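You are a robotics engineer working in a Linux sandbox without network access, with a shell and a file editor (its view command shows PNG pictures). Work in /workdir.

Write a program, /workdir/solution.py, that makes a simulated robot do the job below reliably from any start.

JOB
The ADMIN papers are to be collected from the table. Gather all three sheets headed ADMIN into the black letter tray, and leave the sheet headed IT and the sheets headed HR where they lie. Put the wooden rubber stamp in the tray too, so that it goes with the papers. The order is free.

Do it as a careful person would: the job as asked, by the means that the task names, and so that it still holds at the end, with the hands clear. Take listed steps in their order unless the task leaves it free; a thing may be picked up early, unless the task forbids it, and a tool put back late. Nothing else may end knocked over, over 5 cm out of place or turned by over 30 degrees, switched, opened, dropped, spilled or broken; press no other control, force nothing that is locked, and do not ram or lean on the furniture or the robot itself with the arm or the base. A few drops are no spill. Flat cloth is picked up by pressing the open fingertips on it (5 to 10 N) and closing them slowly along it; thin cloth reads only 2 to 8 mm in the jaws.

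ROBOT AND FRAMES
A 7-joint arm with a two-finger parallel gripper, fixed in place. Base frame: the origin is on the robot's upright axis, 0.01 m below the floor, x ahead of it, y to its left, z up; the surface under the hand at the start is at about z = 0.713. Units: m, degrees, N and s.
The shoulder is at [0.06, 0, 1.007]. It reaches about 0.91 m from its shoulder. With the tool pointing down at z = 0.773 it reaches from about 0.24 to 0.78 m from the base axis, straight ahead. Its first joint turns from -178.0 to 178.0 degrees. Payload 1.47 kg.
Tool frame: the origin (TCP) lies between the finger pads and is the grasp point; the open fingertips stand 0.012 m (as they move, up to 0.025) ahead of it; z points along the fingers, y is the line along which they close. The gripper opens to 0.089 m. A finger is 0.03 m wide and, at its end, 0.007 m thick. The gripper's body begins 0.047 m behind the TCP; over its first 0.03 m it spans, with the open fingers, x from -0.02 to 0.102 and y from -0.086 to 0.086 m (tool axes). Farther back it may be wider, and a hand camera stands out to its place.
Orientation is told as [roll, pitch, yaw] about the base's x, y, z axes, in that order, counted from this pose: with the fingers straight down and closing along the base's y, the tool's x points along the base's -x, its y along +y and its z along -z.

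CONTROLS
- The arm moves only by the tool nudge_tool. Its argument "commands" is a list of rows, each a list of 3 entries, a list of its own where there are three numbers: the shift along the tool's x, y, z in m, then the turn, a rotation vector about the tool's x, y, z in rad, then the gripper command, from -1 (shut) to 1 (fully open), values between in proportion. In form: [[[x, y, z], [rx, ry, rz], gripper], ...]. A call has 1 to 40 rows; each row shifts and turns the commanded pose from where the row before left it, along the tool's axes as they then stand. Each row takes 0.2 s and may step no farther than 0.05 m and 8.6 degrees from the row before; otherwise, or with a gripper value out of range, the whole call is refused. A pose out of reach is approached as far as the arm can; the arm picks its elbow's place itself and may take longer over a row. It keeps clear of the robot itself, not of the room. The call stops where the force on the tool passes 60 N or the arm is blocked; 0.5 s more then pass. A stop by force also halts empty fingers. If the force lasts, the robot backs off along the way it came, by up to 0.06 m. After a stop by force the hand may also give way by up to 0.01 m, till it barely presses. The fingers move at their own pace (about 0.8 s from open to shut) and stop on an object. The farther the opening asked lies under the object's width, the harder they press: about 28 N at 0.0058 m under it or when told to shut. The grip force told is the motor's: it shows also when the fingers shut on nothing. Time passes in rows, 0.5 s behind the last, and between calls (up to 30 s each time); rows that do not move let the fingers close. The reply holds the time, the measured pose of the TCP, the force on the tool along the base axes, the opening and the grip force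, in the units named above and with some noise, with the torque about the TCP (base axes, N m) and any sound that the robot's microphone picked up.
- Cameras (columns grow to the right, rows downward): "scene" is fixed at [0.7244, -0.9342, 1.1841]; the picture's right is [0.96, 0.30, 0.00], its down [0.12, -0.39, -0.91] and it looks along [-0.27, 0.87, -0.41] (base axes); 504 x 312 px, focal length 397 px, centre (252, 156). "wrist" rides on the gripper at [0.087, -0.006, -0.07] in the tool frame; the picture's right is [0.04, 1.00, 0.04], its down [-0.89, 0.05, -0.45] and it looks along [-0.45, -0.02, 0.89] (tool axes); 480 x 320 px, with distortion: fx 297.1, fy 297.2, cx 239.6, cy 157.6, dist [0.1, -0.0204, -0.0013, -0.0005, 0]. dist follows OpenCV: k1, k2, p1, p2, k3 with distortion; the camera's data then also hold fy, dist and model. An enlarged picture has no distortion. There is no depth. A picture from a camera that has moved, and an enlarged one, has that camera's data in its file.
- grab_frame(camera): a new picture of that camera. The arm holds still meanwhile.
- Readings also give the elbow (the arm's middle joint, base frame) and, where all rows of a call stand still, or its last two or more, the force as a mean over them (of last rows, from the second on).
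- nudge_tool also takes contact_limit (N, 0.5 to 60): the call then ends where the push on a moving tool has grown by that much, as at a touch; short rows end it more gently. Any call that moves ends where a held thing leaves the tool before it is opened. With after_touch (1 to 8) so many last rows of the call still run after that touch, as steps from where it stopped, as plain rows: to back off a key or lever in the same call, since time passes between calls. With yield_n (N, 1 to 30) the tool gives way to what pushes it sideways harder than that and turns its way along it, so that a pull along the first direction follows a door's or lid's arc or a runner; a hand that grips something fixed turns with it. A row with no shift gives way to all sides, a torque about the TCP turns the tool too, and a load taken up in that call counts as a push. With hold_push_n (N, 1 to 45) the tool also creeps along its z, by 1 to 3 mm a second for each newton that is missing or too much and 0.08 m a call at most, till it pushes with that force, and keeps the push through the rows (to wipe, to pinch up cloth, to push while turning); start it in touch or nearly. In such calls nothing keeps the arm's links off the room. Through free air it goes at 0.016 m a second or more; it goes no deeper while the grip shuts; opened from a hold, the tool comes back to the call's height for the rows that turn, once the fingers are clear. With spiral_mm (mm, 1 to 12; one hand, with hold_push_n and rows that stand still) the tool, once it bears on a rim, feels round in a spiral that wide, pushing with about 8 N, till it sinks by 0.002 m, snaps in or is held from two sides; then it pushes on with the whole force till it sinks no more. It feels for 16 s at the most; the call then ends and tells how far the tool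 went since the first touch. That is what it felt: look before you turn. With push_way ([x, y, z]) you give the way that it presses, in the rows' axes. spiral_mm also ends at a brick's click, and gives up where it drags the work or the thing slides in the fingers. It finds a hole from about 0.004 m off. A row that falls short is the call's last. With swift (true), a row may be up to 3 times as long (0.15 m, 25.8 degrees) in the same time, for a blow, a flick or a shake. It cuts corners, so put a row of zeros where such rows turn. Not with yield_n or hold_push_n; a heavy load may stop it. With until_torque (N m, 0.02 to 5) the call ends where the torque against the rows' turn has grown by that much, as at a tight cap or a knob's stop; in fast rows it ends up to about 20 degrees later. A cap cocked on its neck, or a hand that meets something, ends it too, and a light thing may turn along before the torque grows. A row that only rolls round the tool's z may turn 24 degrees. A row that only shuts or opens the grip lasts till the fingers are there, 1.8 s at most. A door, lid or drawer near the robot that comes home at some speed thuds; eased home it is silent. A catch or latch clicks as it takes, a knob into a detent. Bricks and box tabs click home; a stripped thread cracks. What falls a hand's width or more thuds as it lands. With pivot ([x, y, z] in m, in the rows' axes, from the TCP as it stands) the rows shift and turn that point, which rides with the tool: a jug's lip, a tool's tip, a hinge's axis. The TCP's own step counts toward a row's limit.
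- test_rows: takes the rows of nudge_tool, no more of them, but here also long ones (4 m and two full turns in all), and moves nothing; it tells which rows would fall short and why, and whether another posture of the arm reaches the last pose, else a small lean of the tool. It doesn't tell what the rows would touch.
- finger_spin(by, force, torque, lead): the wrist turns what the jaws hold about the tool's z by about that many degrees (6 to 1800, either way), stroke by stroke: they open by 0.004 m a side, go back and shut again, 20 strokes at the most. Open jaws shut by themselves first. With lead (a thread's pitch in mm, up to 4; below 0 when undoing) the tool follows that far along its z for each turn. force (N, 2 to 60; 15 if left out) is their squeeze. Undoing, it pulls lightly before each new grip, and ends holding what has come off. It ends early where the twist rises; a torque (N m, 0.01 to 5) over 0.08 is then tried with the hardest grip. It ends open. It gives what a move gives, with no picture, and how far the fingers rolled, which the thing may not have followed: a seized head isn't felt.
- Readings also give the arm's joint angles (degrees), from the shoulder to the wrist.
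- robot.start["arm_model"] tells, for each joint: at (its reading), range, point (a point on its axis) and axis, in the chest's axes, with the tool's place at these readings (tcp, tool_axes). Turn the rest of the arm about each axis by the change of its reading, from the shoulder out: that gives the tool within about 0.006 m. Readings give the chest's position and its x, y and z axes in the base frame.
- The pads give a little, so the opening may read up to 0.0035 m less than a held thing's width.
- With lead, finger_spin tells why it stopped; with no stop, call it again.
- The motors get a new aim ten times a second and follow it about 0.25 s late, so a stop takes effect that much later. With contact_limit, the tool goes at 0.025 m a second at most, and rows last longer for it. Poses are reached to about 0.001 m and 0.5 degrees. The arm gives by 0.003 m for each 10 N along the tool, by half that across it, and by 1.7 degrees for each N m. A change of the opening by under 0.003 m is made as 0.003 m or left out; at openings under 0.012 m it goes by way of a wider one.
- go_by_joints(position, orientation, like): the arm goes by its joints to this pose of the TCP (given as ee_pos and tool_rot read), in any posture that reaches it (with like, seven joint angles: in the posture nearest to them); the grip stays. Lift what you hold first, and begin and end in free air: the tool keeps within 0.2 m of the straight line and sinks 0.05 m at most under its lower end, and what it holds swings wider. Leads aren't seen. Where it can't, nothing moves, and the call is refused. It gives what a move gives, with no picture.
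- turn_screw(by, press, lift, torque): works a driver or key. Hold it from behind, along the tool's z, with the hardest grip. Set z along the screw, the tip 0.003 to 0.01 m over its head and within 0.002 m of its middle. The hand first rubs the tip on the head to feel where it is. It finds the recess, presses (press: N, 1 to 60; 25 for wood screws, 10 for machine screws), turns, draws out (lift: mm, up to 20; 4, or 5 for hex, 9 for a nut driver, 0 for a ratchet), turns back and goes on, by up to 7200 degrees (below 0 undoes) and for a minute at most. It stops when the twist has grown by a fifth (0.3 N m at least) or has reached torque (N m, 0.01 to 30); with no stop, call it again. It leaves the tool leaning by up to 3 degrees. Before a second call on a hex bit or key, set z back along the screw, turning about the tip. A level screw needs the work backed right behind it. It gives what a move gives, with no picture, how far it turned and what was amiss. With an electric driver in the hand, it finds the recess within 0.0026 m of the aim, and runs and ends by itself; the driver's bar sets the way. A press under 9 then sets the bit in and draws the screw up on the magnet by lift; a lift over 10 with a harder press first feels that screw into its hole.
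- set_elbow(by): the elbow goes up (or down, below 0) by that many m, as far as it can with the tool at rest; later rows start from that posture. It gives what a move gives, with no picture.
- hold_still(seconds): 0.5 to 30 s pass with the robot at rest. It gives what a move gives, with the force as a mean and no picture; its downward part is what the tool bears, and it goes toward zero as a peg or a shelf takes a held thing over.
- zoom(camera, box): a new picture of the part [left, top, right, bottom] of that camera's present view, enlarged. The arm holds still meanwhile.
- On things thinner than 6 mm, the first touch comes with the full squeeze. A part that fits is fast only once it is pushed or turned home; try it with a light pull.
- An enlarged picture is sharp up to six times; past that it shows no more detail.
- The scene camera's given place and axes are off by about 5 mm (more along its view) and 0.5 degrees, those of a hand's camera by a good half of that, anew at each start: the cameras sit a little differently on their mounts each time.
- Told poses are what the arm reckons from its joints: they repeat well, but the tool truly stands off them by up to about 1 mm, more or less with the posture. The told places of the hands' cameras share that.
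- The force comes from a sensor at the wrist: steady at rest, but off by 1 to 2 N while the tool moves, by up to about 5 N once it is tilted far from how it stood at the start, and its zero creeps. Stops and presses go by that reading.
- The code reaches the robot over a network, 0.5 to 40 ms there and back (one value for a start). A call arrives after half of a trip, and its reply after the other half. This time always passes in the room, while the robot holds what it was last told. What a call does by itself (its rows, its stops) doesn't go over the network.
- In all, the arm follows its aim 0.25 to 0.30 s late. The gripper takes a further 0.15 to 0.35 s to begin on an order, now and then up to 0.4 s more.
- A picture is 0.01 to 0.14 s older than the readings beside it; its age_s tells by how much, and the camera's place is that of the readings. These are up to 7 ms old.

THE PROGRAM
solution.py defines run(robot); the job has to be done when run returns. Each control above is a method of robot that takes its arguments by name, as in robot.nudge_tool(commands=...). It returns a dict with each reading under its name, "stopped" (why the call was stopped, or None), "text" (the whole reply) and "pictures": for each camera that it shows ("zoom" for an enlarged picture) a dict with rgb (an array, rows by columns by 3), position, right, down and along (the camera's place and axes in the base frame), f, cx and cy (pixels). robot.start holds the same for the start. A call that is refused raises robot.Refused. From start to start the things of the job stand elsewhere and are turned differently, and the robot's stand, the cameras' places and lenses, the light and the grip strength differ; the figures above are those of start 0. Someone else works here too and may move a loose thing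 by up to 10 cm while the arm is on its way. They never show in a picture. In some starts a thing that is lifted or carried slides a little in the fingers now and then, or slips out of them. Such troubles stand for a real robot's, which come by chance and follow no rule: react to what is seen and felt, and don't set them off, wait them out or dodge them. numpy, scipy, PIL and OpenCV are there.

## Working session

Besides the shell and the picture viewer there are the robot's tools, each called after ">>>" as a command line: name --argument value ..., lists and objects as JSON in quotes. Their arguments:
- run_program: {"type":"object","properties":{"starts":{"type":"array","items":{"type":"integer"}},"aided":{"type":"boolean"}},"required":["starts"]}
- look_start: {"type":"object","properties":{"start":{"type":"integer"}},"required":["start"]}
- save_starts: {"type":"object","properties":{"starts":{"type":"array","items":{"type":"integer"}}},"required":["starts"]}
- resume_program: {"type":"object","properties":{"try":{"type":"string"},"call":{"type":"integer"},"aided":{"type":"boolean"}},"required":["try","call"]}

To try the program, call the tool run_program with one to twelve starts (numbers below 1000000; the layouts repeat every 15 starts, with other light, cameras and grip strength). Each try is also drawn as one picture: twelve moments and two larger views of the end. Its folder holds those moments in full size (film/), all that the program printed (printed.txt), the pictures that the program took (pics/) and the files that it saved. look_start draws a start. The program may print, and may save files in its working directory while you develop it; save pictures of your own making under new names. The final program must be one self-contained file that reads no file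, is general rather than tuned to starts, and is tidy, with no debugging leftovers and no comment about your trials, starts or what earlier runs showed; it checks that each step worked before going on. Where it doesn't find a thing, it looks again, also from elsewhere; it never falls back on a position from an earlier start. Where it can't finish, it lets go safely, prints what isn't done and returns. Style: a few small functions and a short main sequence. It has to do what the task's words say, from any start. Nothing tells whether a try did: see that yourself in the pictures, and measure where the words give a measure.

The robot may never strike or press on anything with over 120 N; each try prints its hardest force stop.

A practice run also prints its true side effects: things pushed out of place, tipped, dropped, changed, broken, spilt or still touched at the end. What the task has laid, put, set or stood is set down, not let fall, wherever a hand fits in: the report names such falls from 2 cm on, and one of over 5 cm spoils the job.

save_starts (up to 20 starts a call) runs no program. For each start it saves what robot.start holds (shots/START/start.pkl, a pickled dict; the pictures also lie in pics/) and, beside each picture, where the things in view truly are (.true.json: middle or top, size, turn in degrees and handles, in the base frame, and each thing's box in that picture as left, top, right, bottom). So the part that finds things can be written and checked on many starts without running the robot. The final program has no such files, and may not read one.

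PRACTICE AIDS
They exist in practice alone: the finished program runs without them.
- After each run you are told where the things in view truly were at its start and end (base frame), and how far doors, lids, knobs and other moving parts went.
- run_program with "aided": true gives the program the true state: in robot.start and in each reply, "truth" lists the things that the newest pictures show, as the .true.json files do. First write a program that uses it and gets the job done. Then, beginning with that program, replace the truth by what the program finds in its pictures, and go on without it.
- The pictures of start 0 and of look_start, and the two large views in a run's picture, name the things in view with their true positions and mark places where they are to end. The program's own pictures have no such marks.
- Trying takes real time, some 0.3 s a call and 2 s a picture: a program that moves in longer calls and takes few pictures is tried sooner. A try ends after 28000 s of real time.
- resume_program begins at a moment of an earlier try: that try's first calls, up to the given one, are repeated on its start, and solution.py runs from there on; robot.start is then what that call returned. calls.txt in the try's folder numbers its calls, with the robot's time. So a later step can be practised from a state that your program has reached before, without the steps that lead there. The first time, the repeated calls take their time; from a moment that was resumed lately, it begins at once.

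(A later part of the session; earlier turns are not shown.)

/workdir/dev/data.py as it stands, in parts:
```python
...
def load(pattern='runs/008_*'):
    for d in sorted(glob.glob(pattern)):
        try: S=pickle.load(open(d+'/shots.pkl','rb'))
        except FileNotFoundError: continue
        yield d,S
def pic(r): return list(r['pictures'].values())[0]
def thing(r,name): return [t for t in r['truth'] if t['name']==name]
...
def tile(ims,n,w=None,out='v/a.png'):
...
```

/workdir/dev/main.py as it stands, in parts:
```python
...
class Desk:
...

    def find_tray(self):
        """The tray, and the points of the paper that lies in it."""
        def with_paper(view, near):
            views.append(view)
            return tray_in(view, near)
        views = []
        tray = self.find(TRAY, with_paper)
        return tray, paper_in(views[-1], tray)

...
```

>>> run_program --starts '[1002,1003,1004,1005,1006,1007,1008,1009,1010,1011,1012,1013]'

```text
start 1002: the program ran to its end; ended at 217 s after 116 calls; force stops 0; side effects: none; picture: runs/014_start1002/film.png
truly, at the start (base frame, m): document middle [0.482, 0.072, 0.717], its own corners [[0.452, -0.1, 0.716], [0.635, -0.014, 0.717], [0.513, 0.244, 0.719], [0.33, 0.158, 0.717]], 100% lying open; tray top [0.657, -0.34, 0.72], turned -77.0 degrees; document middle [0.568, 0.097, 0.717], its own corners [[0.539, -0.076, 0.718], [0.721, 0.012, 0.717], [0.597, 0.269, 0.717], [0.415, 0.182, 0.717]], 100% lying open; document middle [0.652, 0.122, 0.717], its own corners [[0.611, -0.048, 0.716], [0.798, 0.026, 0.722], [0.694, 0.292, 0.719], [0.506, 0.218, 0.716]], 100% lying open; rubber stamp middle [0.506, -0.131, 0.754], turned 175.0 degrees; letter tray middle [0.657, -0.34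, 0.749], turned -77.0 degrees; lid middle [0.359, -0.629, 0.912], turned -28.0 degrees; water bottle middle [0.359, -0.629, 0.816], turned -28.0 degrees
truly, at the end (base frame, m): document middle [0.607, -0.353, 0.73], its own corners [[0.451, -0.285, 0.752], [0.492, -0.48, 0.754], [0.766, -0.422, 0.737], [0.723, -0.225, 0.721]], 100% lying open; tray top [0.657, -0.34, 0.72], turned -77.0 degrees; document middle [0.596, -0.364, 0.729], its own corners [[0.445, -0.284, 0.753], [0.473, -0.482, 0.751], [0.748, -0.446, 0.736], [0.723, -0.246, 0.72]], 100% lying open; document middle [0.639, -0.339, 0.73], its own corners [[0.475, -0.295, 0.742], [0.549, -0.479, 0.756], [0.804, -0.382, 0.733], [0.73, -0.195, 0.72]], 100% lying open; rubber stamp middle [0.598, -0.35, 0.764], turned 155.0 degrees; letter tray middle [0.657, -0.34, 0.749], turned -77.0 degrees; lid middle [0.359, -0.629, 0.912], turned -28.0 degrees; punch lever middle [0.627, -0.606, 0.779], turned to -0.0 degrees (shut 0.0, open 30.0); punch pins middle [0.599, -0.621, 0.756], slid to -0.0 (shut 0.0, open 0.008); hole punch middle [0.62, -0.61, 0.739], turned -61.0 degrees; clear key middle [0.734, -0.571, 0.731], slid to -0.0 (shut 0.0, open 0.002); water bottle middle [0.359, -0.629, 0.816], turned -28.0 degrees
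truly, parts that move: punch lever turns from 0 (shut) to 30 (open) degrees: -0 at the start, -0 to -0 on the way, -0 at the end; clear key slides from 0 (shut) to 2 (open) mm: -0 at the start, -0 to -0 on the way, -0 at the end; one key slides from 0 (shut) to 2 (open) mm: -0 at the start, -0 to -0 on the way, -0 at the end; four key slides from 0 (shut) to 2 (open) mm: -0 at the start, -0 to -0 on the way, -0 at the end; punch pins slides from 0 (shut) to 8 (open) mm: -0 at the start, -0 to -0 on the way, -0 at the end; silver clip jaw turns from 0 (shut) to 30 (open) degrees: -0 at the start, -0 to -0 on the way, -0 at the end; zero key slides from 0 (shut) to 2 (open) mm: -0 at the start, -0 to -0 on the way, -0 at the end; seven key slides from 0 (shut) to 2 (open) mm: -0 at the start, -0 to -0 on the way, -0 at the end

start 1003: the program ran to its end; ended at 213 s after 116 calls; force stops 0; side effects: none; picture: runs/014_start1003/film.png
truly, at the start (base frame, m): document middle [0.428, 0.073, 0.801], its own corners [[0.388, -0.117, 0.801], [0.594, -0.028, 0.802], [0.468, 0.264, 0.804], [0.262, 0.174, 0.802]], 100% lying open; tray top [0.571, -0.339, 0.805], turned -150.0 degrees; document middle [0.525, 0.098, 0.802], its own corners [[0.485, -0.093, 0.803], [0.691, -0.003, 0.802], [0.564, 0.288, 0.802], [0.358, 0.199, 0.802]], 100% lying open; document middle [0.619, 0.123, 0.801], its own corners [[0.567, -0.065, 0.801], [0.778, 0.011, 0.807], [0.671, 0.31, 0.804], [0.46, 0.235, 0.801]], 100% lying open; rubber stamp middle [0.319, -0.501, 0.842], turned 77.0 degrees
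truly, at the end (base frame, m): document middle [0.555, -0.339, 0.808], its own corners [[0.535, -0.529, 0.806], [0.729, -0.416, 0.811], [0.576, -0.15, 0.813], [0.382, -0.262, 0.808]], 100% lying open; tray top [0.569, -0.338, 0.805], turned -150.0 degrees; document middle [0.559, -0.335, 0.806], its own corners [[0.549, -0.527, 0.806], [0.738, -0.405, 0.805], [0.568, -0.142, 0.806], [0.38, -0.265, 0.805]], 100% lying open; document middle [0.561, -0.343, 0.819], its own corners [[0.487, -0.479, 0.84], [0.706, -0.44, 0.831], [0.581, -0.162, 0.812], [0.4, -0.295, 0.809]], 87% lying open; rubber stamp middle [0.538, -0.285, 0.849], turned 109.0 degrees; letter tray middle [0.569, -0.338, 0.838], turned -150.0 degrees
truly, parts that move: punch lever turns from 0 (shut) to 30 (open) degrees: -0 at the start, -0 to -0 on the way, -0 at the end; clear key slides from 0 (shut) to 2 (open) mm: -0 at the start, -0 to -0 on the way, -0 at the end; one key slides from 0 (shut) to 2 (open) mm: -0 at the start, -0 to -0 on the way, -0 at the end; four key slides from 0 (shut) to 2 (open) mm: -0 at the start, -0 to -0 on the way, -0 at the end; zero key slides from 0 (shut) to 2 (open) mm: -0 at the start, -0 to -0 on the way, -0 at the end

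start 1004: the program ran to its end; ended at 214 s after 116 calls; force stops 0; side effects: none; picture: runs/014_start1004/film.png
truly, at the start (base frame, m): document middle [0.463, 0.051, 0.722], its own corners [[0.435, -0.122, 0.722], [0.617, -0.033, 0.722], [0.49, 0.224, 0.724], [0.308, 0.134, 0.722]], 100% lying open; tray top [0.638, -0.325, 0.725], turned 172.0 degrees; document middle [0.548, 0.077, 0.723], its own corners [[0.522, -0.096, 0.723], [0.703, -0.005, 0.722], [0.575, 0.251, 0.722], [0.394, 0.16, 0.722]], 100% lying open; document middle [0.632, 0.104, 0.722], its own corners [[0.594, -0.067, 0.722], [0.78, 0.011, 0.727], [0.67, 0.275, 0.724], [0.484, 0.197, 0.722]], 100% lying open; rubber stamp middle [0.315, -0.341, 0.759], turned 49.0 degrees
truly, at the end (base frame, m): document middle [0.644, -0.316, 0.73], its own corners [[0.529, -0.444, 0.726], [0.73, -0.463, 0.738], [0.755, -0.19, 0.745], [0.556, -0.169, 0.727]], 100% lying open; tray top [0.638, -0.325, 0.725], turned 172.0 degrees; document middle [0.643, -0.322, 0.726], its own corners [[0.522, -0.445, 0.726], [0.722, -0.476, 0.725], [0.763, -0.196, 0.725], [0.562, -0.169, 0.725]], 100% lying open; document middle [0.64, -0.316, 0.734], its own corners [[0.513, -0.428, 0.73], [0.71, -0.468, 0.736], [0.766, -0.208, 0.743], [0.569, -0.165, 0.727]], 98% lying open; rubber stamp middle [0.645, -0.268, 0.765], turned 78.0 degrees; letter tray middle [0.638, -0.325, 0.751], turned 172.0 degrees; marker middle [0.898, -0.188, 0.728], turned 12.0 degrees; marker cap middle [0.907, -0.233, 0.728], turned 12.0 degrees
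truly, parts that move: punch lever turns from 0 (shut) to 30 (open) degrees: -0 at the start, -0 to -0 on the way, -0 at the end; black clip jaw turns from 0 (shut) to 30 (open) degrees: -0 at the start, -0 to -0 on the way, -0 at the end; seven key slides from 0 (shut) to 2 (open) mm: -0 at the start, -0 to -0 on the way, -0 at the end; five key slides from 0 (shut) to 2 (open) mm: -0 at the start, -0 to -0 on the way, -0 at the end; eight key slides from 0 (shut) to 2 (open) mm: -0 at the start, -0 to -0 on the way, -0 at the end; silver clip jaw turns from 0 (shut) to 30 (open) degrees: -0 at the start, -0 to -0 on the way, -0 at the end

start 1005: the program ran to its end; ended at 223 s after 117 calls; force stops 0; side effects: none; picture: runs/014_start1005/film.png
truly, at the start (base frame, m): document middle [0.459, 0.059, 0.713], its own corners [[0.419, -0.106, 0.713], [0.602, -0.033, 0.713], [0.498, 0.225, 0.715], [0.316, 0.152, 0.714]], 100% lying open; tray top [0.516, -0.28, 0.716], turned 90.0 degrees; document middle [0.544, 0.078, 0.714], its own corners [[0.505, -0.087, 0.714], [0.687, -0.013, 0.713], [0.582, 0.244, 0.714], [0.4, 0.17, 0.714]], 100% lying open; document middle [0.627, 0.098, 0.713], its own corners [[0.577, -0.065, 0.713], [0.763, -0.004, 0.718], [0.677, 0.26, 0.715], [0.49, 0.199, 0.713]], 100% lying open; rubber stamp middle [0.317, -0.114, 0.749], turned 107.0 degrees
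truly, at the end (base frame, m): document middle [0.522, -0.277, 0.725], its own corners [[0.401, -0.164, 0.717], [0.379, -0.359, 0.725], [0.645, -0.389, 0.731], [0.665, -0.194, 0.725]], 100% lying open; tray top [0.516, -0.28, 0.716], turned 90.0 degrees; document middle [0.516, -0.285, 0.721], its own corners [[0.381, -0.186, 0.718], [0.379, -0.383, 0.719], [0.657, -0.379, 0.726], [0.646, -0.182, 0.726]], 100% lying open; document middle [0.53, -0.278, 0.729], its own corners [[0.403, -0.18, 0.718], [0.404, -0.376, 0.724], [0.658, -0.377, 0.729], [0.658, -0.181, 0.727]], 93% lying open; rubber stamp middle [0.455, -0.28, 0.754], turned 94.0 degrees; letter tray middle [0.516, -0.28, 0.744], turned 90.0 degrees
truly, parts that move: punch lever turns from 0 (shut) to 30 (open) degrees: -0 at the start, -0 to -0 on the way, -0 at the end

start 1006: the program ran to its end; ended at 208 s after 116 calls; force stops 0; side effects: none; picture: runs/014_start1006/film.png
truly, at the start (base frame, m): document middle [0.447, -0.022, 0.772], its own corners [[0.401, -0.203, 0.772], [0.602, -0.125, 0.772], [0.492, 0.159, 0.775], [0.291, 0.081, 0.773]], 100% lying open; tray top [0.56, -0.484, 0.776], turned -173.0 degrees; document middle [0.54, -0.002, 0.773], its own corners [[0.495, -0.183, 0.773], [0.696, -0.105, 0.772], [0.585, 0.179, 0.773], [0.384, 0.101, 0.773]], 100% lying open; document middle [0.631, 0.018, 0.772], its own corners [[0.574, -0.16, 0.772], [0.78, -0.094, 0.778], [0.688, 0.196, 0.775], [0.483, 0.131, 0.772]], 100% lying open; rubber stamp middle [0.352, -0.31, 0.812], turned 94.0 degrees; letter tray middle [0.56, -0.484, 0.807], turned -173.0 degrees
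truly, at the end (base frame, m): document middle [0.561, -0.49, 0.779], its own corners [[0.461, -0.642, 0.777], [0.676, -0.632, 0.78], [0.658, -0.334, 0.781], [0.443, -0.352, 0.778]], 100% lying open; tray top [0.56, -0.484, 0.776], turned -173.0 degrees; document middle [0.559, -0.489, 0.777], its own corners [[0.462, -0.643, 0.776], [0.677, -0.63, 0.776], [0.653, -0.331, 0.776], [0.439, -0.353, 0.776]], 100% lying open; document middle [0.561, -0.486, 0.781], its own corners [[0.467, -0.641, 0.777], [0.682, -0.619, 0.783], [0.654, -0.332, 0.784], [0.44, -0.353, 0.778]], 100% lying open; rubber stamp middle [0.553, -0.424, 0.817], turned 103.0 degrees; letter tray middle [0.56, -0.484, 0.807], turned -173.0 degrees
truly, parts that move: punch lever turns from 0 (shut) to 30 (open) degrees: -0 at the start, -0 to -0 on the way, -0 at the end; black clip jaw turns from 0 (shut) to 30 (open) degrees: -0 at the start, -0 to -0 on the way, -0 at the end; silver clip jaw turns from 0 (shut) to 30 (open) degrees: -0 at the start, -0 to -0 on the way, -0 at the end; stapler arm turns from 0 (shut) to 6 (open) degrees: -0 at the start, -0 to -0 on the way, -0 at the end

start 1007: the program ran to its end; ended at 216 s after 116 calls; force stops 0; side effects: none; picture: runs/014_start1007/film.png
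truly, at the start (base frame, m): document middle [0.489, 0.005, 0.796], its own corners [[0.436, -0.18, 0.796], [0.645, -0.107, 0.796], [0.543, 0.189, 0.798], [0.334, 0.117, 0.797]], 100% lying open; tray top [0.607, -0.41, 0.8], turned -94.0 degrees; document middle [0.586, 0.022, 0.797], its own corners [[0.533, -0.163, 0.797], [0.742, -0.09, 0.796], [0.639, 0.206, 0.797], [0.43, 0.133, 0.797]], 100% lying open; document middle [0.681, 0.039, 0.796], its own corners [[0.615, -0.141, 0.796], [0.829, -0.083, 0.802], [0.746, 0.219, 0.799], [0.533, 0.161, 0.796]], 100% lying open; rubber stamp middle [0.311, -0.528, 0.837], turned -175.0 degrees; letter tray middle [0.607, -0.41, 0.828], turned -94.0 degrees
truly, at the end (base frame, m): document middle [0.617, -0.413, 0.806], its own corners [[0.477, -0.288, 0.806], [0.457, -0.509, 0.805], [0.759, -0.536, 0.814], [0.775, -0.317, 0.801]], 100% lying open; tray top [0.607, -0.41, 0.8], turned -94.0 degrees; document middle [0.617, -0.408, 0.803], its own corners [[0.478, -0.284, 0.805], [0.455, -0.504, 0.8], [0.762, -0.53, 0.803], [0.775, -0.309, 0.8]], 100% lying open; document middle [0.619, -0.41, 0.808], its own corners [[0.482, -0.285, 0.806], [0.461, -0.504, 0.807], [0.756, -0.536, 0.815], [0.778, -0.317, 0.802]], 99% lying open; rubber stamp middle [0.546, -0.407, 0.843], turned -153.0 degrees; letter tray middle [0.607, -0.41, 0.828], turned -94.0 degrees
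truly, parts that move: punch lever turns from 0 (shut) to 30 (open) degrees: -0 at the start, -0 to -0 on the way, -0 at the end; clear key slides from 0 (shut) to 2 (open) mm: -0 at the start, -0 to -0 on the way, -0 at the end; silver clip jaw turns from 0 (shut) to 30 (open) degrees: -0 at the start, -0 to -0 on the way, -0 at the end; one key slides from 0 (shut) to 2 (open) mm: -0 at the start, -0 to -0 on the way, -0 at the end; black clip jaw turns from 0 (shut) to 30 (open) degrees: -0 at the start, -0 to -0 on the way, -0 at the end; zero key slides from 0 (shut) to 2 (open) mm: -0 at the start, -0 to -0 on the way, -0 at the end; four key slides from 0 (shut) to 2 (open) mm: -0 at the start, -0 to -0 on the way, -0 at the end

start 1008: the program ran to its end; ended at 220 s after 117 calls; force stops 0; side effects: none; picture: runs/014_start1008/film.png
truly, at the start (base frame, m): document middle [0.436, 0.039, 0.704], its own corners [[0.409, -0.127, 0.704], [0.584, -0.042, 0.704], [0.463, 0.206, 0.706], [0.288, 0.121, 0.704]], 100% lying open; tray top [0.674, -0.284, 0.707], turned -175.0 degrees; document middle [0.519, 0.064, 0.705], its own corners [[0.492, -0.103, 0.705], [0.667, -0.016, 0.704], [0.545, 0.231, 0.704], [0.37, 0.145, 0.705]], 100% lying open; document middle [0.6, 0.09, 0.704], its own corners [[0.562, -0.075, 0.703], [0.742, -0.001, 0.709], [0.638, 0.254, 0.706], [0.457, 0.18, 0.704]], 100% lying open; rubber stamp middle [0.417, -0.34, 0.74], turned -128.0 degrees
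truly, at the end (base frame, m): document middle [0.674, -0.291, 0.71], its own corners [[0.587, -0.431, 0.708], [0.782, -0.415, 0.711], [0.76, -0.151, 0.713], [0.566, -0.168, 0.709]], 100% lying open; tray top [0.674, -0.284, 0.707], turned -175.0 degrees; document middle [0.68, -0.295, 0.708], its own corners [[0.588, -0.432, 0.708], [0.783, -0.425, 0.708], [0.771, -0.156, 0.708], [0.576, -0.167, 0.708]], 100% lying open; document middle [0.674, -0.291, 0.711], its own corners [[0.584, -0.427, 0.708], [0.779, -0.416, 0.714], [0.763, -0.154, 0.713], [0.569, -0.168, 0.709]], 100% lying open; rubber stamp middle [0.669, -0.224, 0.744], turned -104.0 degrees; letter tray middle [0.674, -0.284, 0.736], turned -175.0 degrees; marker middle [0.855, -0.193, 0.71], turned 12.0 degrees; marker cap middle [0.864, -0.236, 0.71], turned 12.0 degrees; marker middle [0.885, -0.195, 0.71], turned 8.0 degrees; marker middle [0.913, -0.184, 0.71], turned 1.0 degrees; lid middle [0.332, -0.504, 0.905], turned -108.0 degrees
truly, parts that move: punch lever turns from 0 (shut) to 30 (open) degrees: -0 at the start, -0 to -0 on the way, -0 at the end; silver clip jaw turns from 0 (shut) to 30 (open) degrees: -0 at the start, -0 to -0 on the way, -0 at the end; ink pad lid turns from 0 (shut) to 180 (open) degrees: -0 at the start, -0 to -0 on the way, -0 at the end; stapler arm turns from 0 (shut) to 6 (open) degrees: -0 at the start, -0 to -0 on the way, -0 at the end

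start 1009: the program ran to its end; ended at 214 s after 116 calls; force stops 0; side effects: none; picture: runs/014_start1009/film.png
truly, at the start (base frame, m): document middle [0.479, 0.008, 0.779], its own corners [[0.45, -0.181, 0.778], [0.647, -0.082, 0.779], [0.507, 0.196, 0.781], [0.31, 0.098, 0.779]], 100% lying open; tray top [0.721, -0.322, 0.782], turned -85.0 degrees; document middle [0.572, 0.037, 0.779], its own corners [[0.544, -0.152, 0.78], [0.741, -0.052, 0.779], [0.6, 0.226, 0.779], [0.403, 0.126, 0.779]], 100% lying open; document middle [0.663, 0.067, 0.779], its own corners [[0.623, -0.12, 0.778], [0.825, -0.033, 0.784], [0.704, 0.253, 0.781], [0.501, 0.167, 0.779]], 100% lying open; rubber stamp middle [0.471, -0.414, 0.819], turned 141.0 degrees; lid middle [0.325, -0.403, 1.005], turned -2.0 degrees; water bottle middle [0.325, -0.403, 0.893], turned -2.0 degrees; pen pot middle [0.345, -0.578, 0.832], turned 61.0 degrees
truly, at the end (base frame, m): document middle [0.676, -0.323, 0.799], its own corners [[0.506, -0.239, 0.803], [0.549, -0.443, 0.852], [0.845, -0.405, 0.813], [0.809, -0.19, 0.804]], 100% lying open; tray top [0.721, -0.322, 0.782], turned -85.0 degrees; document middle [0.662, -0.326, 0.796], its own corners [[0.493, -0.241, 0.805], [0.544, -0.444, 0.855], [0.83, -0.412, 0.805], [0.796, -0.195, 0.8]], 100% lying open; document middle [0.707, -0.321, 0.805], its own corners [[0.543, -0.23, 0.798], [0.573, -0.442, 0.836], [0.868, -0.408, 0.842], [0.841, -0.192, 0.818]], 99% lying open; rubber stamp middle [0.665, -0.321, 0.827], turned 161.0 degrees; lid middle [0.325, -0.403, 1.005], turned -2.0 degrees; letter tray middle [0.721, -0.322, 0.812], turned -85.0 degrees; water bottle middle [0.325, -0.403, 0.893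], turned -2.0 degrees
truly, parts that move: punch lever turns from 0 (shut) to 30 (open) degrees: -0 at the start, -0 to -0 on the way, -0 at the end; ink pad lid turns from 0 (shut) to 180 (open) degrees: -0 at the start, -0 to -0 on the way, -0 at the end
Paper hangs out of the tray.

start 1010: the program ran to its end; ended at 214 s after 118 calls; force stops 0; side effects: none; picture: runs/014_start1010/film.png
truly, at the start (base frame, m): document middle [0.476, 0.012, 0.71], its own corners [[0.439, -0.154, 0.71], [0.621, -0.079, 0.71], [0.514, 0.179, 0.712], [0.332, 0.104, 0.711]], 100% lying open; tray top [0.608, -0.42, 0.714], turned 85.0 degrees; document middle [0.561, 0.033, 0.711], its own corners [[0.524, -0.134, 0.711], [0.706, -0.058, 0.71], [0.598, 0.2, 0.711], [0.416, 0.123, 0.711]], 100% lying open; document middle [0.645, 0.053, 0.71], its own corners [[0.596, -0.111, 0.71], [0.783, -0.047, 0.715], [0.693, 0.217, 0.713], [0.506, 0.154, 0.71]], 100% lying open; rubber stamp middle [0.388, -0.236, 0.746], turned 115.0 degrees
truly, at the end (base frame, m): document middle [0.585, -0.416, 0.718], its own corners [[0.458, -0.309, 0.715], [0.443, -0.506, 0.719], [0.718, -0.519, 0.722], [0.721, -0.322, 0.72]], 100% lying open; tray top [0.608, -0.42, 0.714], turned 85.0 degrees; document middle [0.593, -0.422, 0.723], its own corners [[0.467, -0.319, 0.715], [0.465, -0.516, 0.719], [0.714, -0.528, 0.723], [0.727, -0.332, 0.719]], 94% lying open; rubber stamp middle [0.543, -0.418, 0.753], turned 110.0 degrees; letter tray middle [0.608, -0.42, 0.742], turned 85.0 degrees; punch lever middle [0.571, -0.661, 0.771], turned to -0.0 degrees (shut 0.0, open 30.0); hole punch middle [0.565, -0.654, 0.732], turned -142.0 degrees
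truly, parts that move: punch lever turns from 0 (shut) to 30 (open) degrees: -0 at the start, -0 to -0 on the way, -0 at the end; clear key slides from 0 (shut) to 2 (open) mm: -0 at the start, -0 to -0 on the way, -0 at the end; one key slides from 0 (shut) to 2 (open) mm: -0 at the start, -0 to -0 on the way, -0 at the end; zero key slides from 0 (shut) to 2 (open) mm: -0 at the start, -0 to -0 on the way, -0 at the end; silver clip jaw turns from 0 (shut) to 30 (open) degrees: -0 at the start, -0 to -0 on the way, -0 at the end; four key slides from 0 (shut) to 2 (open) mm: -0 at the start, -0 to -0 on the way, -0 at the end; two key slides from 0 (shut) to 2 (open) mm: -0 at the start, -0 to -0 on the way, -0 at the end; equals key slides from 0 (shut) to 2 (open) mm: -0 at the start, -0 to -0 on the way, -0 at the end

start 1011: the program ran to its end; ended at 212 s after 116 calls; force stops 0; side effects: none; picture: runs/014_start1011/film.png
truly, at the start (base frame, m): document middle [0.504, 0.129, 0.772], its own corners [[0.47, -0.056, 0.771], [0.667, 0.035, 0.772], [0.539, 0.314, 0.774], [0.341, 0.223, 0.772]], 100% lying open; tray top [0.711, -0.268, 0.775], turned -5.0 degrees; document middle [0.597, 0.155, 0.772], its own corners [[0.564, -0.03, 0.773], [0.76, 0.062, 0.772], [0.631, 0.34, 0.772], [0.434, 0.248, 0.772]], 100% lying open; document middle [0.688, 0.181, 0.772], its own corners [[0.642, -0.001, 0.771], [0.844, 0.077, 0.777], [0.734, 0.364, 0.774], [0.531, 0.286, 0.771]], 100% lying open; rubber stamp middle [0.328, -0.255, 0.811], turned -6.0 degrees
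truly, at the end (base frame, m): document middle [0.711, -0.278, 0.778], its own corners [[0.592, -0.418, 0.776], [0.808, -0.433, 0.779], [0.83, -0.139, 0.781], [0.613, -0.123, 0.777]], 100% lying open; tray top [0.711, -0.268, 0.775], turned -5.0 degrees; document middle [0.714, -0.283, 0.776], its own corners [[0.593, -0.424, 0.776], [0.81, -0.442, 0.775], [0.835, -0.142, 0.775], [0.619, -0.125, 0.775]], 100% lying open; document middle [0.71, -0.279, 0.78], its own corners [[0.587, -0.414, 0.776], [0.802, -0.435, 0.782], [0.832, -0.144, 0.781], [0.616, -0.123, 0.777]], 100% lying open; rubber stamp middle [0.718, -0.208, 0.816], turned 21.0 degrees; letter tray middle [0.711, -0.268, 0.804], turned -5.0 degrees; lid middle [0.338, -0.415, 0.993], turned -26.0 degrees; water bottle middle [0.338, -0.415, 0.884], turned -26.0 degrees
truly, parts that move: punch lever turns from 0 (shut) to 30 (open) degrees: -0 at the start, -0 to -0 on the way, -0 at the end; black clip jaw turns from 0 (shut) to 30 (open) degrees: -0 at the start, -0 to -0 on the way, -0 at the end; silver clip jaw turns from 0 (shut) to 30 (open) degrees: -0 at the start, -0 to -0 on the way, -0 at the end

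start 1012: the program ran to its end; ended at 262 s after 135 calls; force stops 0; side effects: none; picture: runs/014_start1012/film.png
truly, at the start (base frame, m): document middle [0.492, 0.099, 0.772], its own corners [[0.461, -0.086, 0.772], [0.656, 0.009, 0.772], [0.522, 0.284, 0.774], [0.328, 0.19, 0.772]], 100% lying open; tray top [0.741, -0.372, 0.775], turned 104.0 degrees; document middle [0.583, 0.127, 0.773], its own corners [[0.554, -0.058, 0.773], [0.748, 0.037, 0.772], [0.613, 0.312, 0.772], [0.419, 0.216, 0.772]], 100% lying open; document middle [0.673, 0.154, 0.772], its own corners [[0.631, -0.028, 0.772], [0.831, 0.054, 0.777], [0.716, 0.337, 0.774], [0.515, 0.256, 0.772]], 100% lying open; rubber stamp middle [0.4, -0.2, 0.812], turned 149.0 degrees
truly, at the end (base frame, m): document middle [0.725, -0.377, 0.787], its own corners [[0.559, -0.311, 0.782], [0.615, -0.519, 0.789], [0.894, -0.433, 0.804], [0.823, -0.234, 0.817]], 97% lying open; tray top [0.741, -0.372, 0.775], turned 104.0 degrees; document middle [0.729, -0.378, 0.783], its own corners [[0.553, -0.318, 0.782], [0.615, -0.525, 0.779], [0.906, -0.435, 0.798], [0.833, -0.234, 0.816]], 100% lying open; document middle [0.728, -0.374, 0.801], its own corners [[0.567, -0.299, 0.783], [0.612, -0.509, 0.79], [0.896, -0.439, 0.834], [0.831, -0.233, 0.836]], 96% lying open; rubber stamp middle [0.683, -0.39, 0.82], turned 147.0 degrees; letter tray middle [0.741, -0.372, 0.804], turned 104.0 degrees; punch lever middle [0.655, -0.639, 0.839], turned to -0.0 degrees (shut 0.0, open 30.0); clear key middle [0.758, -0.559, 0.787], slid to -0.0 (shut 0.0, open 0.002); punch pins middle [0.621, -0.644, 0.814], slid to -0.0 (shut 0.0, open 0.008); one key middle [0.785, -0.56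, 0.787], slid to -0.0 (shut 0.0, open 0.002); zero key middle [0.758, -0.587, 0.787], slid to -0.0 (shut 0.0, open 0.002); four key middle [0.812, -0.56, 0.787], slid to -0.0 (shut 0.0, open 0.002); two key middle [0.785, -0.588, 0.787], slid to -0.0 (shut 0.0, open 0.002); pen pot middle [0.345, -0.456, 0.819], turned -134.0 degrees; equals key middle [0.758, -0.615, 0.787], slid to -0.0 (shut 0.0, open 0.002); hole punch middle [0.645, -0.64, 0.796], turned -81.0 degrees
truly, parts that move: one key slides from 0 (shut) to 2 (open) mm: -0 at the start, -0 to -0 on the way, -0 at the end; four key slides from 0 (shut) to 2 (open) mm: -0 at the start, -0 to -0 on the way, -0 at the end; punch lever turns from 0 (shut) to 30 (open) degrees: -0 at the start, -0 to -0 on the way, -0 at the end; seven key slides from 0 (shut) to 2 (open) mm: -0 at the start, -0 to -0 on the way, -0 at the end; two key slides from 0 (shut) to 2 (open) mm: -0 at the start, -0 to -0 on the way, -0 at the end; five key slides from 0 (shut) to 2 (open) mm: -0 at the start, -0 to -0 on the way, -0 at the end; equals key slides from 0 (shut) to 2 (open) mm: -0 at the start, -0 to -0 on the way, -0 at the end; eight key slides from 0 (shut) to 2 (open) mm: -0 at the start, -0 to -0 on the way, -0 at the end
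Setback: the arm stopped short: stopped in row 3: the held thing left the tool; the commanded pose is now the measured one.

start 1013: the program ran to its end; ended at 361 s after 219 calls; force stops 0; side effects: none; picture: runs/014_start1013/film.png
truly, at the start (base frame, m): document middle [0.463, 0.016, 0.73], its own corners [[0.433, -0.158, 0.73], [0.617, -0.07, 0.731], [0.492, 0.19, 0.732], [0.308, 0.102, 0.731]], 100% lying open; tray top [0.692, -0.299, 0.734], turned -173.0 degrees; document middle [0.549, 0.042, 0.731], its own corners [[0.52, -0.133, 0.732], [0.703, -0.044, 0.731], [0.578, 0.216, 0.731], [0.395, 0.127, 0.731]], 100% lying open; document middle [0.634, 0.067, 0.73], its own corners [[0.593, -0.104, 0.73], [0.782, -0.028, 0.736], [0.674, 0.239, 0.733], [0.485, 0.163, 0.73]], 100% lying open; rubber stamp middle [0.408, -0.289, 0.768], turned -131.0 degrees
truly, at the end (base frame, m): document middle [0.692, -0.301, 0.736], its own corners [[0.604, -0.45, 0.734], [0.807, -0.429, 0.738], [0.778, -0.152, 0.74], [0.576, -0.175, 0.736]], 100% lying open; tray top [0.692, -0.299, 0.734], turned -173.0 degrees; document middle [0.692, -0.301, 0.737], its own corners [[0.599, -0.444, 0.735], [0.802, -0.431, 0.741], [0.783, -0.156, 0.74], [0.581, -0.172, 0.736]], 97% lying open; rubber stamp middle [0.705, -0.245, 0.75], turned 73.0 degrees
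truly, parts that move: black clip jaw turns from 0 (shut) to 30 (open) degrees: -0 at the start, -0 to -0 on the way, -0 at the end; clear key slides from 0 (shut) to 2 (open) mm: -0 at the start, -0 to -0 on the way, -0 at the end; one key slides from 0 (shut) to 2 (open) mm: -0 at the start, -0 to -0 on the way, -0 at the end; zero key slides from 0 (shut) to 2 (open) mm: -0 at the start, -0 to -0 on the way, -0 at the end; silver clip jaw turns from 0 (shut) to 30 (open) degrees: -0 at the start, -0 to -0 on the way, -0 at the end; four key slides from 0 (shut) to 2 (open) mm: -0 at the start, -0 to -0 on the way, -0 at the end; two key slides from 0 (shut) to 2 (open) mm: -0 at the start, -0 to -0 on the way, -0 at the end; punch lever turns from 0 (shut) to 30 (open) degrees: -0 at the start, -0 to -0 on the way, -0 at the end
Setback: the jaws are empty.
Setback: the jaws are empty.
Setback: no stamp is to be seen.
Setback: no stamp is to be seen.
Setback: no stamp is to be seen.
Setback: no stamp is to be seen.
Not done: the rubber stamp.
```

```bash
cd /workdir && cat > dev/ends2.py <<'EOF'
import sys; sys.path.insert(0,'dev')
from data import *
ims=[]
for p in sys.argv[1:]:
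  for d,S in load(p):
    L=[r for t,r in S if 'wrist' in r['pictures'] and 'find_tray' in t][-3:]
    ims+=[np.uint8(np.clip(pic(r)['rgb'][10:270,110:370]*1.4,0,255)) for r in L]
    cv2.putText(ims[-1],d.split('start')[1],(2,16),0,0.6,(255,0,0),2)
tile(ims,6)
EOF
python dev/ends2.py 'runs/014_*'; grep -n -B6 -A6 SETBACK runs/014_start1012/log.txt | cut -c1-200; grep -n -B4 -A1 SETBACK runs/014_start1013/log.txt | cut -c1-200 | head -24; grep -n "stamp_in" -B1 runs/014_start1013/log.txt | cut -c1-150
```

```text
80-[  183] #57 file_sheet/pinch_sheet/glance grab_frame {'camera': 'wrist'} shot 27
81-[  183]      print_shift -> 0.0
82-[  186] #58 file_sheet/pinch_sheet/feel_down n=14 t=99.8 p=[0.4923, 0.0971, 0.794] r=[-0.1, 0.0, -157.3] F=[0.4, 0.0, 0.2] o=0.0496 J=[11, 12, 2, 134, 0, 34, -10] STOP stopped in row 8: the force o
83-[  189] #59 file_sheet/pinch_sheet/jaws n=3 t=101.0 p=[0.4934, 0.0974, 0.7939] r=[-0.1, 0.2, -157.3] F=[-0.79, -0.31, 5.74] o=0.0501 J=[11, 12, 2, 134, 0, 34, -10]  
84-[  209] #60 file_sheet/pinch_sheet/jaws n=12 t=109.3 p=[0.4933, 0.0971, 0.7954] r=[-0.1, 0.3, -157.1] F=[0.02, -0.38, 6.11] o=0.0011 J=[11, 12, 2, 134, 0, 34, -10]  
85-[  211] #61 file_sheet/pinch_sheet/rise/move n=11 t=110.3 p=[0.491, 0.0969, 0.8455] r=[-0.1, 0.1, -157.1] F=[0.1, -0.1, -0.4] o=0.0008 J=[11, 5, 2, 133, 0, 42, -10] STOP stopped in row 3: the held 
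86:[  211] SETBACK the arm stopped short: stopped in row 3: the held thing left the tool; the commanded pose is now the measured one
87-[  216] #62 let_go/feel_down n=16 t=114.0 p=[0.4908, 0.097, 0.7987] r=[-0.1, 0.1, -157.1] F=[0.3, -0.1, 0.0] o=0.0008 J=[11, 11, 2, 135, 0, 34, -10]  
88-[  220] #63 let_go/jaws n=4 t=116.4 p=[0.4913, 0.0969, 0.7987] r=[-0.1, 0.1, -157.1] F=[0.25, -0.01, -0.04] o=0.0596 J=[11, 11, 2, 134, 0, 34, -10]  
89-[  223] #64 let_go/rise/move n=12 t=120.1 p=[0.4907, 0.0969, 1.081] r=[-0.2, 0.1, -157.0] F=[0.4, -0.1, -0.3] o=0.0596 J=[10, -7, 2, 106, 0, 81, -11]  
90-[  224] #65 let_go/jaws n=1 t=121.4 p=[0.4917, 0.0962, 1.081] r=[-0.2, 0.1, -157.0] F=[0.39, -0.06, -0.23] o=0.0888 J=[10, -7, 2, 106, 0, 81, -11]  
91-[  225] #66 file_sheet/find/look/swing n=0 t=123.4 p=[0.6447, -0.3415, 1.2363] r=[0.0, 28.3, 151.5] F=[0.3, -0.1, -0.4] o=0.0888 J=[-30, 31, -2, 40, 2, 81, -2]  
92-[  226] #67 file_sheet/find/look/glance grab_frame {'camera': 'wrist'} shot 28
141-[  400] #104 file_stamp/glance grab_frame {'camera': 'wrist'} shot 41
142-[  404] #105 file_stamp/feel_down n=26 t=207.1 p=[0.4071, -0.2892, 0.7871] r=[0.1, 0.0, -159.7] F=[-0.2, -0.3, -0.3] o=0.06 J=[-37, 14, -3, 132, 1, 33, -61]  
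143-[  405] #106 file_stamp/jaws n=1 t=208.7 p=[0.4071, -0.2892, 0.7871] r=[0.1, 0.0, -159.7] F=[-0.26, -0.42, -0.2] o=0.0295 J=[-37, 14, -3, 132, 1, 33, -61]  
144-[  407] #107 file_stamp/rise/move n=4 t=210.0 p=[0.407, -0.2892, 0.8857] r=[0.1, 0.0, -159.7] F=[-0.4, -0.1, -0.4] o=0.0 J=[-36, 2, -3, 128, 0, 49, -60] STOP stopped in row 4: the held thing left 
145:[  407] SETBACK the jaws are empty
146-[  409] #108 let_go/jaws n=4 t=212.9 p=[0.4072, -0.2896, 0.8861] r=[0.1, 0.1, -159.7] F=[-0.06, -0.25, -0.21] o=0.06 J=[-36, 2, -3, 128, 0, 49, -60]  
--
161-[  426] #120 file_stamp/glance grab_frame {'camera': 'wrist'} shot 46
162-[  429] #121 file_stamp/feel_down n=20 t=235.6 p=[0.3907, -0.1473, 0.7598] r=[0.0, -0.1, 159.3] F=[-0.2, -0.2, -0.4] o=0.06 J=[-22, 6, -2, 151, 0, 23, -4]  
163-[  430] #122 file_stamp/jaws n=1 t=236.9 p=[0.3906, -0.1473, 0.7598] r=[0.0, 0.0, 159.3] F=[-0.18, -0.23, -0.35] o=0.0305 J=[-22, 6, -2, 151, 0, 23, -4]  
164-[  431] #123 file_stamp/rise/move n=6 t=238.4 p=[0.3901, -0.1473, 0.8668] r=[0.0, 0.0, 159.3] F=[-0.2, -0.1, -0.3] o=0.0 J=[-22, -12, -2, 148, -1, 44, -3] STOP stopped in row 6: the held thing lef
165:[  431] SETBACK the jaws are empty
166-[  433] #124 let_go/jaws n=4 t=240.7 p=[0.3901, -0.1472, 0.8669] r=[0.0, 0.1, 159.3] F=[-0.07, -0.14, -0.4] o=0.06 J=[-22, -12, -2, 148, -1, 44, -3]  
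--
206-[  494] #160 file_stamp/find/search/survey/look/glance grab_frame {'camera': 'wrist'} shot 59
207-[  495] #161 file_stamp/find/search/survey/look/swing n=0 t=296.3 p=[0.0579, 0.4344, 1.2982] r=[0.4, 35.4, -89.8] F=[0.1, 0.5, -0.4] o=0.0887 J=[88, -26, 2, 101, 1, 69, 0]  
208-[  495] #162 file_stamp/find/search/survey/look/glance grab_frame {'camera': 'wrist'} shot 60
209-[  495]      spots -> []
210:[  495] SETBACK no stamp is to be seen
211-[  497] #163 file_stamp/find/look/swing n=0 t=299.4 p=[0.6487, -0.2776, 1.2031] r=[0.2, 26.9, 154.6] F=[-0.3, -0.4, -0.6] o=0.0887 J=[-25, 18, 0, 65, 0, 70, 0]  
--
229-[  514] #179 file_stamp/find/search/survey/look/glance grab_frame {'camera': 'wrist'} shot 69
230-[  514] #180 file_stamp/find/search/survey/look/swing n=0 t=316.2 p=[0.0574, 0.4343, 1.2984] r=[0.1, 35.7, -89.9] F=[-0.1, 0.6, -0.7] o=0.0887 J=[87, -26, 2, 102, 1, 69, -1]  
231-[  515] #181 file_stamp/find/search/survey/look/glance grab_frame {'camera': 'wrist'} shot 70
136-[  396] #101 file_stamp/find/look/glance grab_frame {'camera': 'wrist'} shot 40
137:[  396]      stamp_in -> Knob(centre=([ 0.4076, -0.2889,  0.7922]), yaw=None)
--
154-[  420] #115 file_stamp/find/look/glance grab_frame {'camera': 'wrist'} shot 44
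155:[  420]      stamp_in -> Knob(centre=([ 0.3906, -0.1519,  0.7472]), yaw=(-0.3968856924699807))
--
157-[  422] #117 file_stamp/find/look/glance grab_frame {'camera': 'wrist'} shot 45
158:[  422]      stamp_in -> Knob(centre=([ 0.3906, -0.1469,  0.7472]), yaw=(-0.3637507777530903))
--
174-[  444] #131 file_stamp/find/look/glance grab_frame {'camera': 'wrist'} shot 49
175:[  444]      stamp_in -> Knob(centre=([ 0.3596, -0.1359,  0.7472]), yaw=(-0.33397513813308394))
--
177-[  445] #133 file_stamp/find/look/glance grab_frame {'camera': 'wrist'} shot 50
178:[  445]      stamp_in -> Knob(centre=([ 0.3576, -0.1349,  0.7472]), yaw=(-0.29468349142948))
--
193-[  483] #148 file_stamp/find/look/glance grab_frame {'camera': 'wrist'} shot 53
194:[  483]      stamp_in -> None
--
216-[  504] #167 file_stamp/find/look/glance grab_frame {'camera': 'wrist'} shot 63
217:[  504]      stamp_in -> None
--
239-[  524] #186 file_stamp/find/look/glance grab_frame {'camera': 'wrist'} shot 73
240:[  524]      stamp_in -> None
--
262-[  546] #205 file_stamp/find/look/glance grab_frame {'camera': 'wrist'} shot 83
263:[  546]      stamp_in -> None
```

View /workdir/v/a.png

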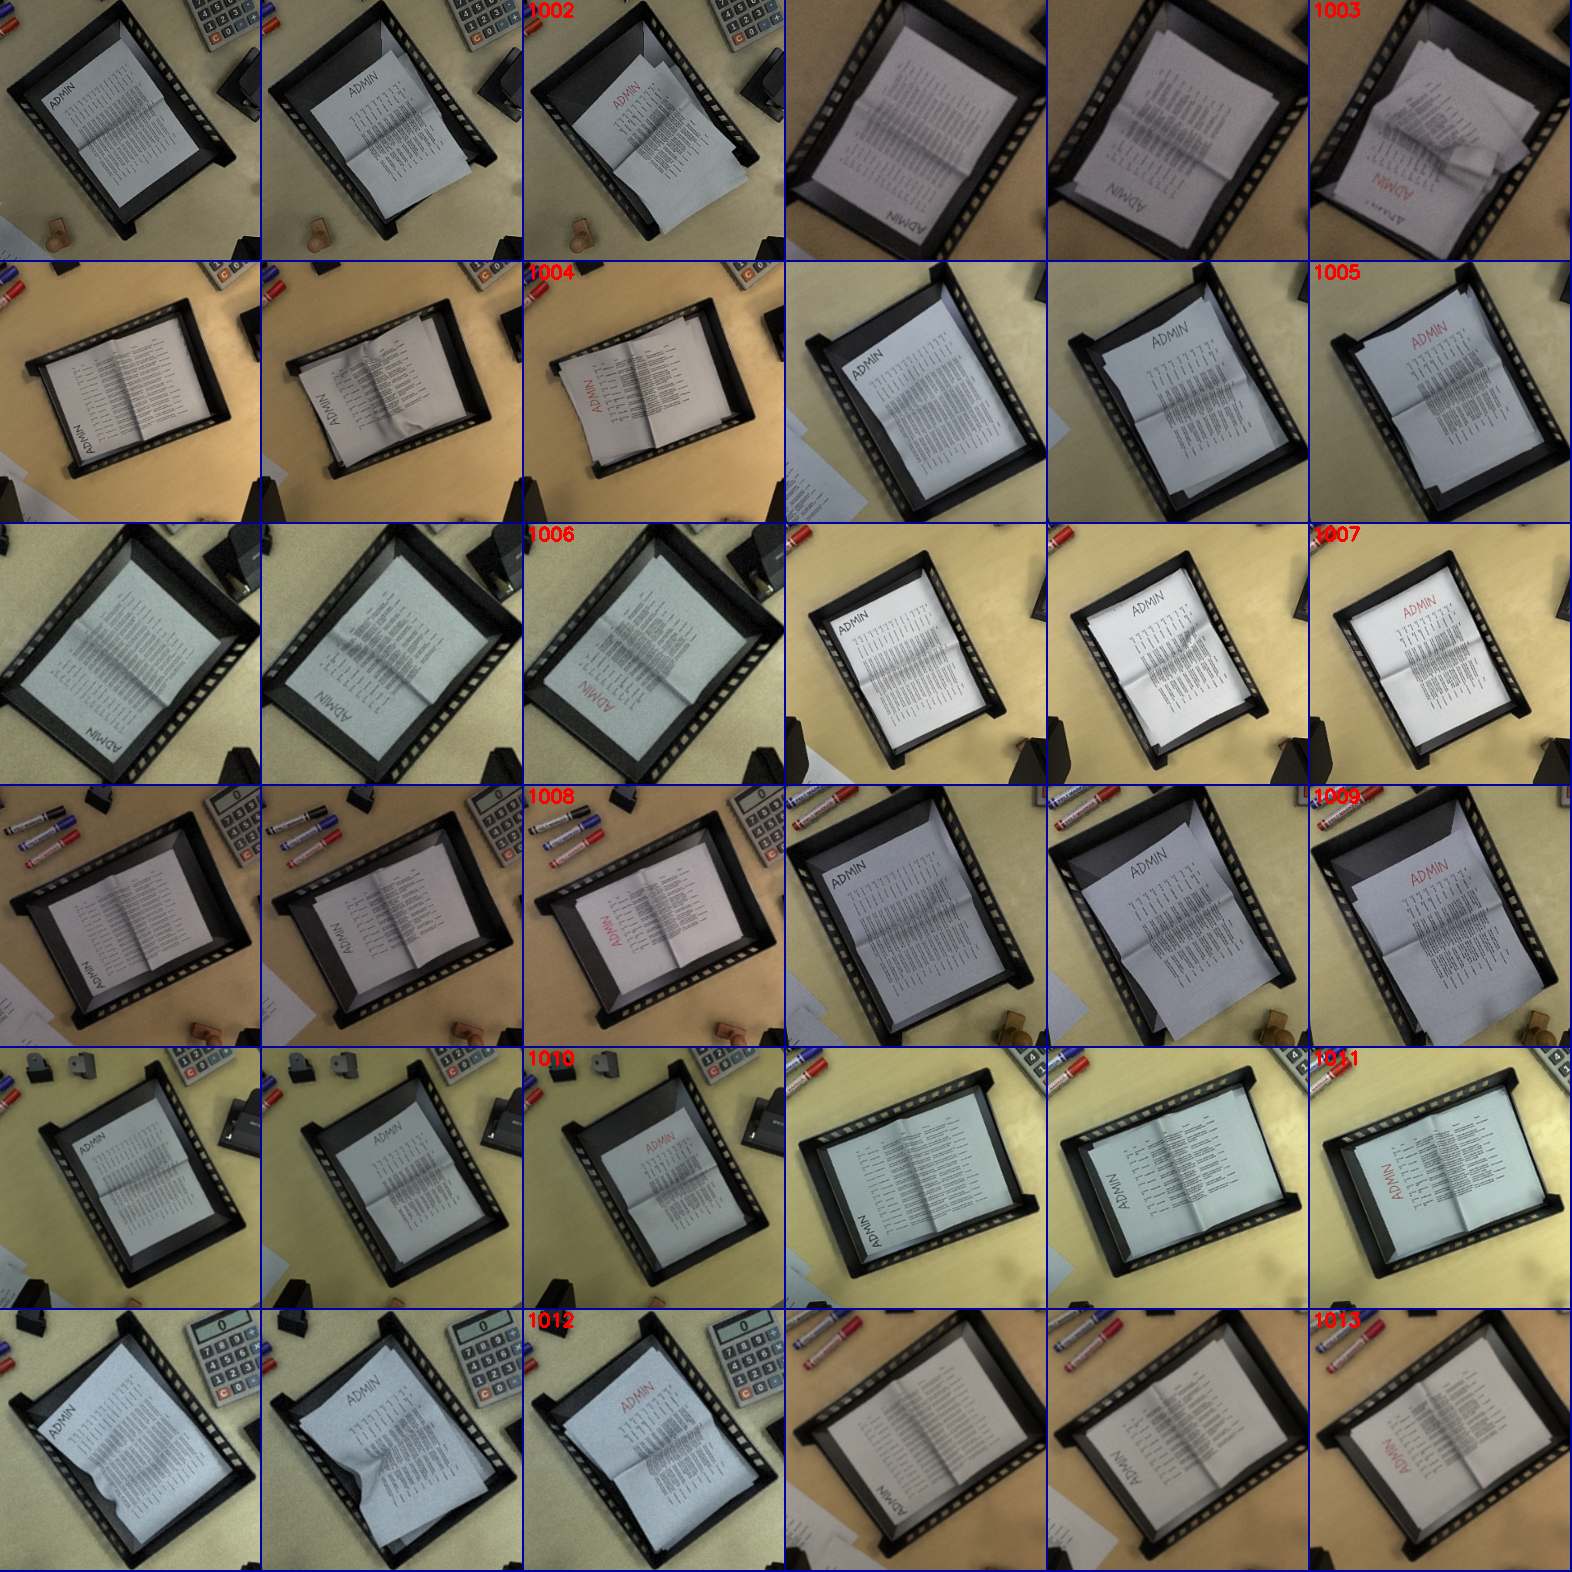

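```bash
cd /workdir && wc -l dev/e?.py && ls runs | cut -c1-3 | uniq -c && tail -45 dev/e3.py && tail -50 dev/e5.py
```

```text
   27 dev/e1.py
   21 dev/e2.py
   36 dev/e3.py
   80 dev/e4.py
   61 dev/e5.py
    9 dev/ed.py
  234 total
      1 002
      1 003
      1 004
      3 005
      3 006
      4 007
     12 008
      8 012
     10 013
     12 014

def free_yaw(point, yaw):
    az = polar(point)[0]
    return az + np.pi / 2 + (yaw - az - np.pi / 2) % np.pi

def run(robot):
    arm = Arm(robot)
    scene = robot.start["pictures"]["scene"]
    for k, width in ((1, 0.03), (0, 0.04), (2, 0.05)):
        r = robot.grab_frame(camera="scene")
        show_truth(r)
        tray = [t for t in r["truth"] if t["name"] == "tray"][0]
        d = [t for t in r["truth"] if t["name"] == "document"][k]
        c, yaw, w, l = doc_pose(d)
        c[2] = d["centre"][2]
        yaw = free_yaw(c, yaw)
        arm.move(c + 0.27 * UP, tool_axes(c + 0.27 * UP, yaw), opening=width)
        arm.move(c + 0.035 * UP, tool_axes(c + 0.035 * UP, yaw))
        arm.move(c, step=0.003, contact_limit=3, tag="touch")
        arm.jaws(width, 3, hold_push_n=6)
        arm.jaws(0, 8, hold_push_n=6)
        show_truth(zoom_at(robot, scene, c, 40))
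        arm.move(c + 0.27 * UP, tool_axes(c + 0.27 * UP, yaw), step=0.025)
        show_truth(zoom_at(robot, scene, c + 0.15 * UP, 80))
        robot.grab_frame(camera="wrist")
        t = np.array(tray["top"]); ty = free_yaw(t, np.radians(tray["yaw"]))
        arm.move(t + 0.27 * UP, tool_axes(t + 0.27 * UP, ty), step=0.03)
        show_truth(robot.grab_frame(camera="wrist"))
        arm.move(t + 0.2 * UP, tool_axes(t + 0.2 * UP, ty), step=0.03)
        arm.move(t + 0.04 * UP, tool_axes(t + 0.04 * UP, ty), step=0.015)
        arm.move(t, step=0.003, contact_limit=2, tag="touch")
        show_truth(zoom_at(robot, scene, t + 0.03 * UP, 70))
        arm.jaws(width + 0.005, 6, hold_push_n=2)
        arm.move(t + 0.27 * UP, tool_axes(t + 0.27 * UP, ty))
        show_truth(zoom_at(robot, scene, t + 0.03 * UP, 70))
    arm.jaws(0)
        arm.log("swing " + tag)
    except arm.robot.Refused as e:
        print("REFUSED", tag, e)
        arm.move(point, axes, tag=tag)

def view(arm, mount, target, distance, tag, roll=np.pi, lean=None):
    lens, gaze = mount
    lean = np.arctan2(-gaze[0], gaze[2]) if lean is None else lean
    while True:
        axes = leaned(polar(target)[0], roll, lean)
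        point = target - axes @ (lens + distance * gaze)
        if wrist_distance(point, lean) < ARM_SPAN - 0.01 or lean > 1.3:
            break
        lean += 0.02
    swing(arm, point, axes, tag)
    return keep(tag, arm.robot.grab_frame(camera="wrist"))

def run(robot):
    arm = Arm(robot)
    w = robot.start["pictures"]["wrist"]
    mount = arm.axes.T @ (w["position"] - arm.point), arm.axes.T @ (w["along"] - 0.07 * w["down"])
    keep("start", robot.start)
    tray = [t for t in robot.start["truth"] if t["name"] == "tray"][0]
    docs = [t for t in robot.start["truth"] if t["name"] == "document"]
    stamp = [t for t in robot.start["truth"] if t["name"] == "rubber stamp"][0]
    table = stamp["foot_top_z"][0]
    guess = arm.point[2] - 0.33
    arm.move(arm.point + 0.1 * UP)
    for az in np.radians([60, 25, -10, -45, -80]):
        view(arm, mount, np.append((SHOULDER + turn_z(az) @ [0.57, 0, 0])[:2], guess), 0.68, "survey", lean=np.arctan2(-mount[1][0], mount[1][2]) + 0.15)
    pile = np.array(docs[1]["centre"])
    for roll in (np.pi / 3, 5 * np.pi / 3):
        view(arm, mount, pile, 0.5, "calib", roll, 0.0)
    r = view(arm, mount, pile, 0.55, "pile")
    d = docs[1]; oc = np.array(d["own_corners"])
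    u, v = project(r["pictures"]["wrist"], oc.mean(0))
    keep("zoom", robot.zoom(camera="wrist", box=[int(u) - 135, int(v) - 90, int(u) + 135, int(v) + 90]))
    view(arm, mount, np.array(tray["top"]), 0.57, "tray")
    keep("scene", robot.grab_frame(camera="scene"))
    keep("scenezoom", zoom_at(robot, robot.start["pictures"]["scene"], np.array(tray["top"]) + 0.03 * UP, 85))
    s = np.append(stamp["centre"][:2], table)
    view(arm, mount, s, 0.5, "stamp")
    view(arm, mount, s, 0.4, "stamp")
    t = np.array(tray["top"]) + 0.25 * UP
    arm.move(arm.point + 0.05 * UP)
    swing(arm, t, tool_axes(t, free_yaw(t, np.radians(tray["yaw"]))), "over")
    keep("sceneover", robot.grab_frame(camera="scene"))
    arm.move(arm.point + 0.05 * UP - 0.05 * turn_z(polar(t)[0])[:, 0])
    far = pile + turn_z(doc_pose(d)[1]) @ [0.42, 0.1, 0]
    view(arm, mount, far, 0.6, "far")
```

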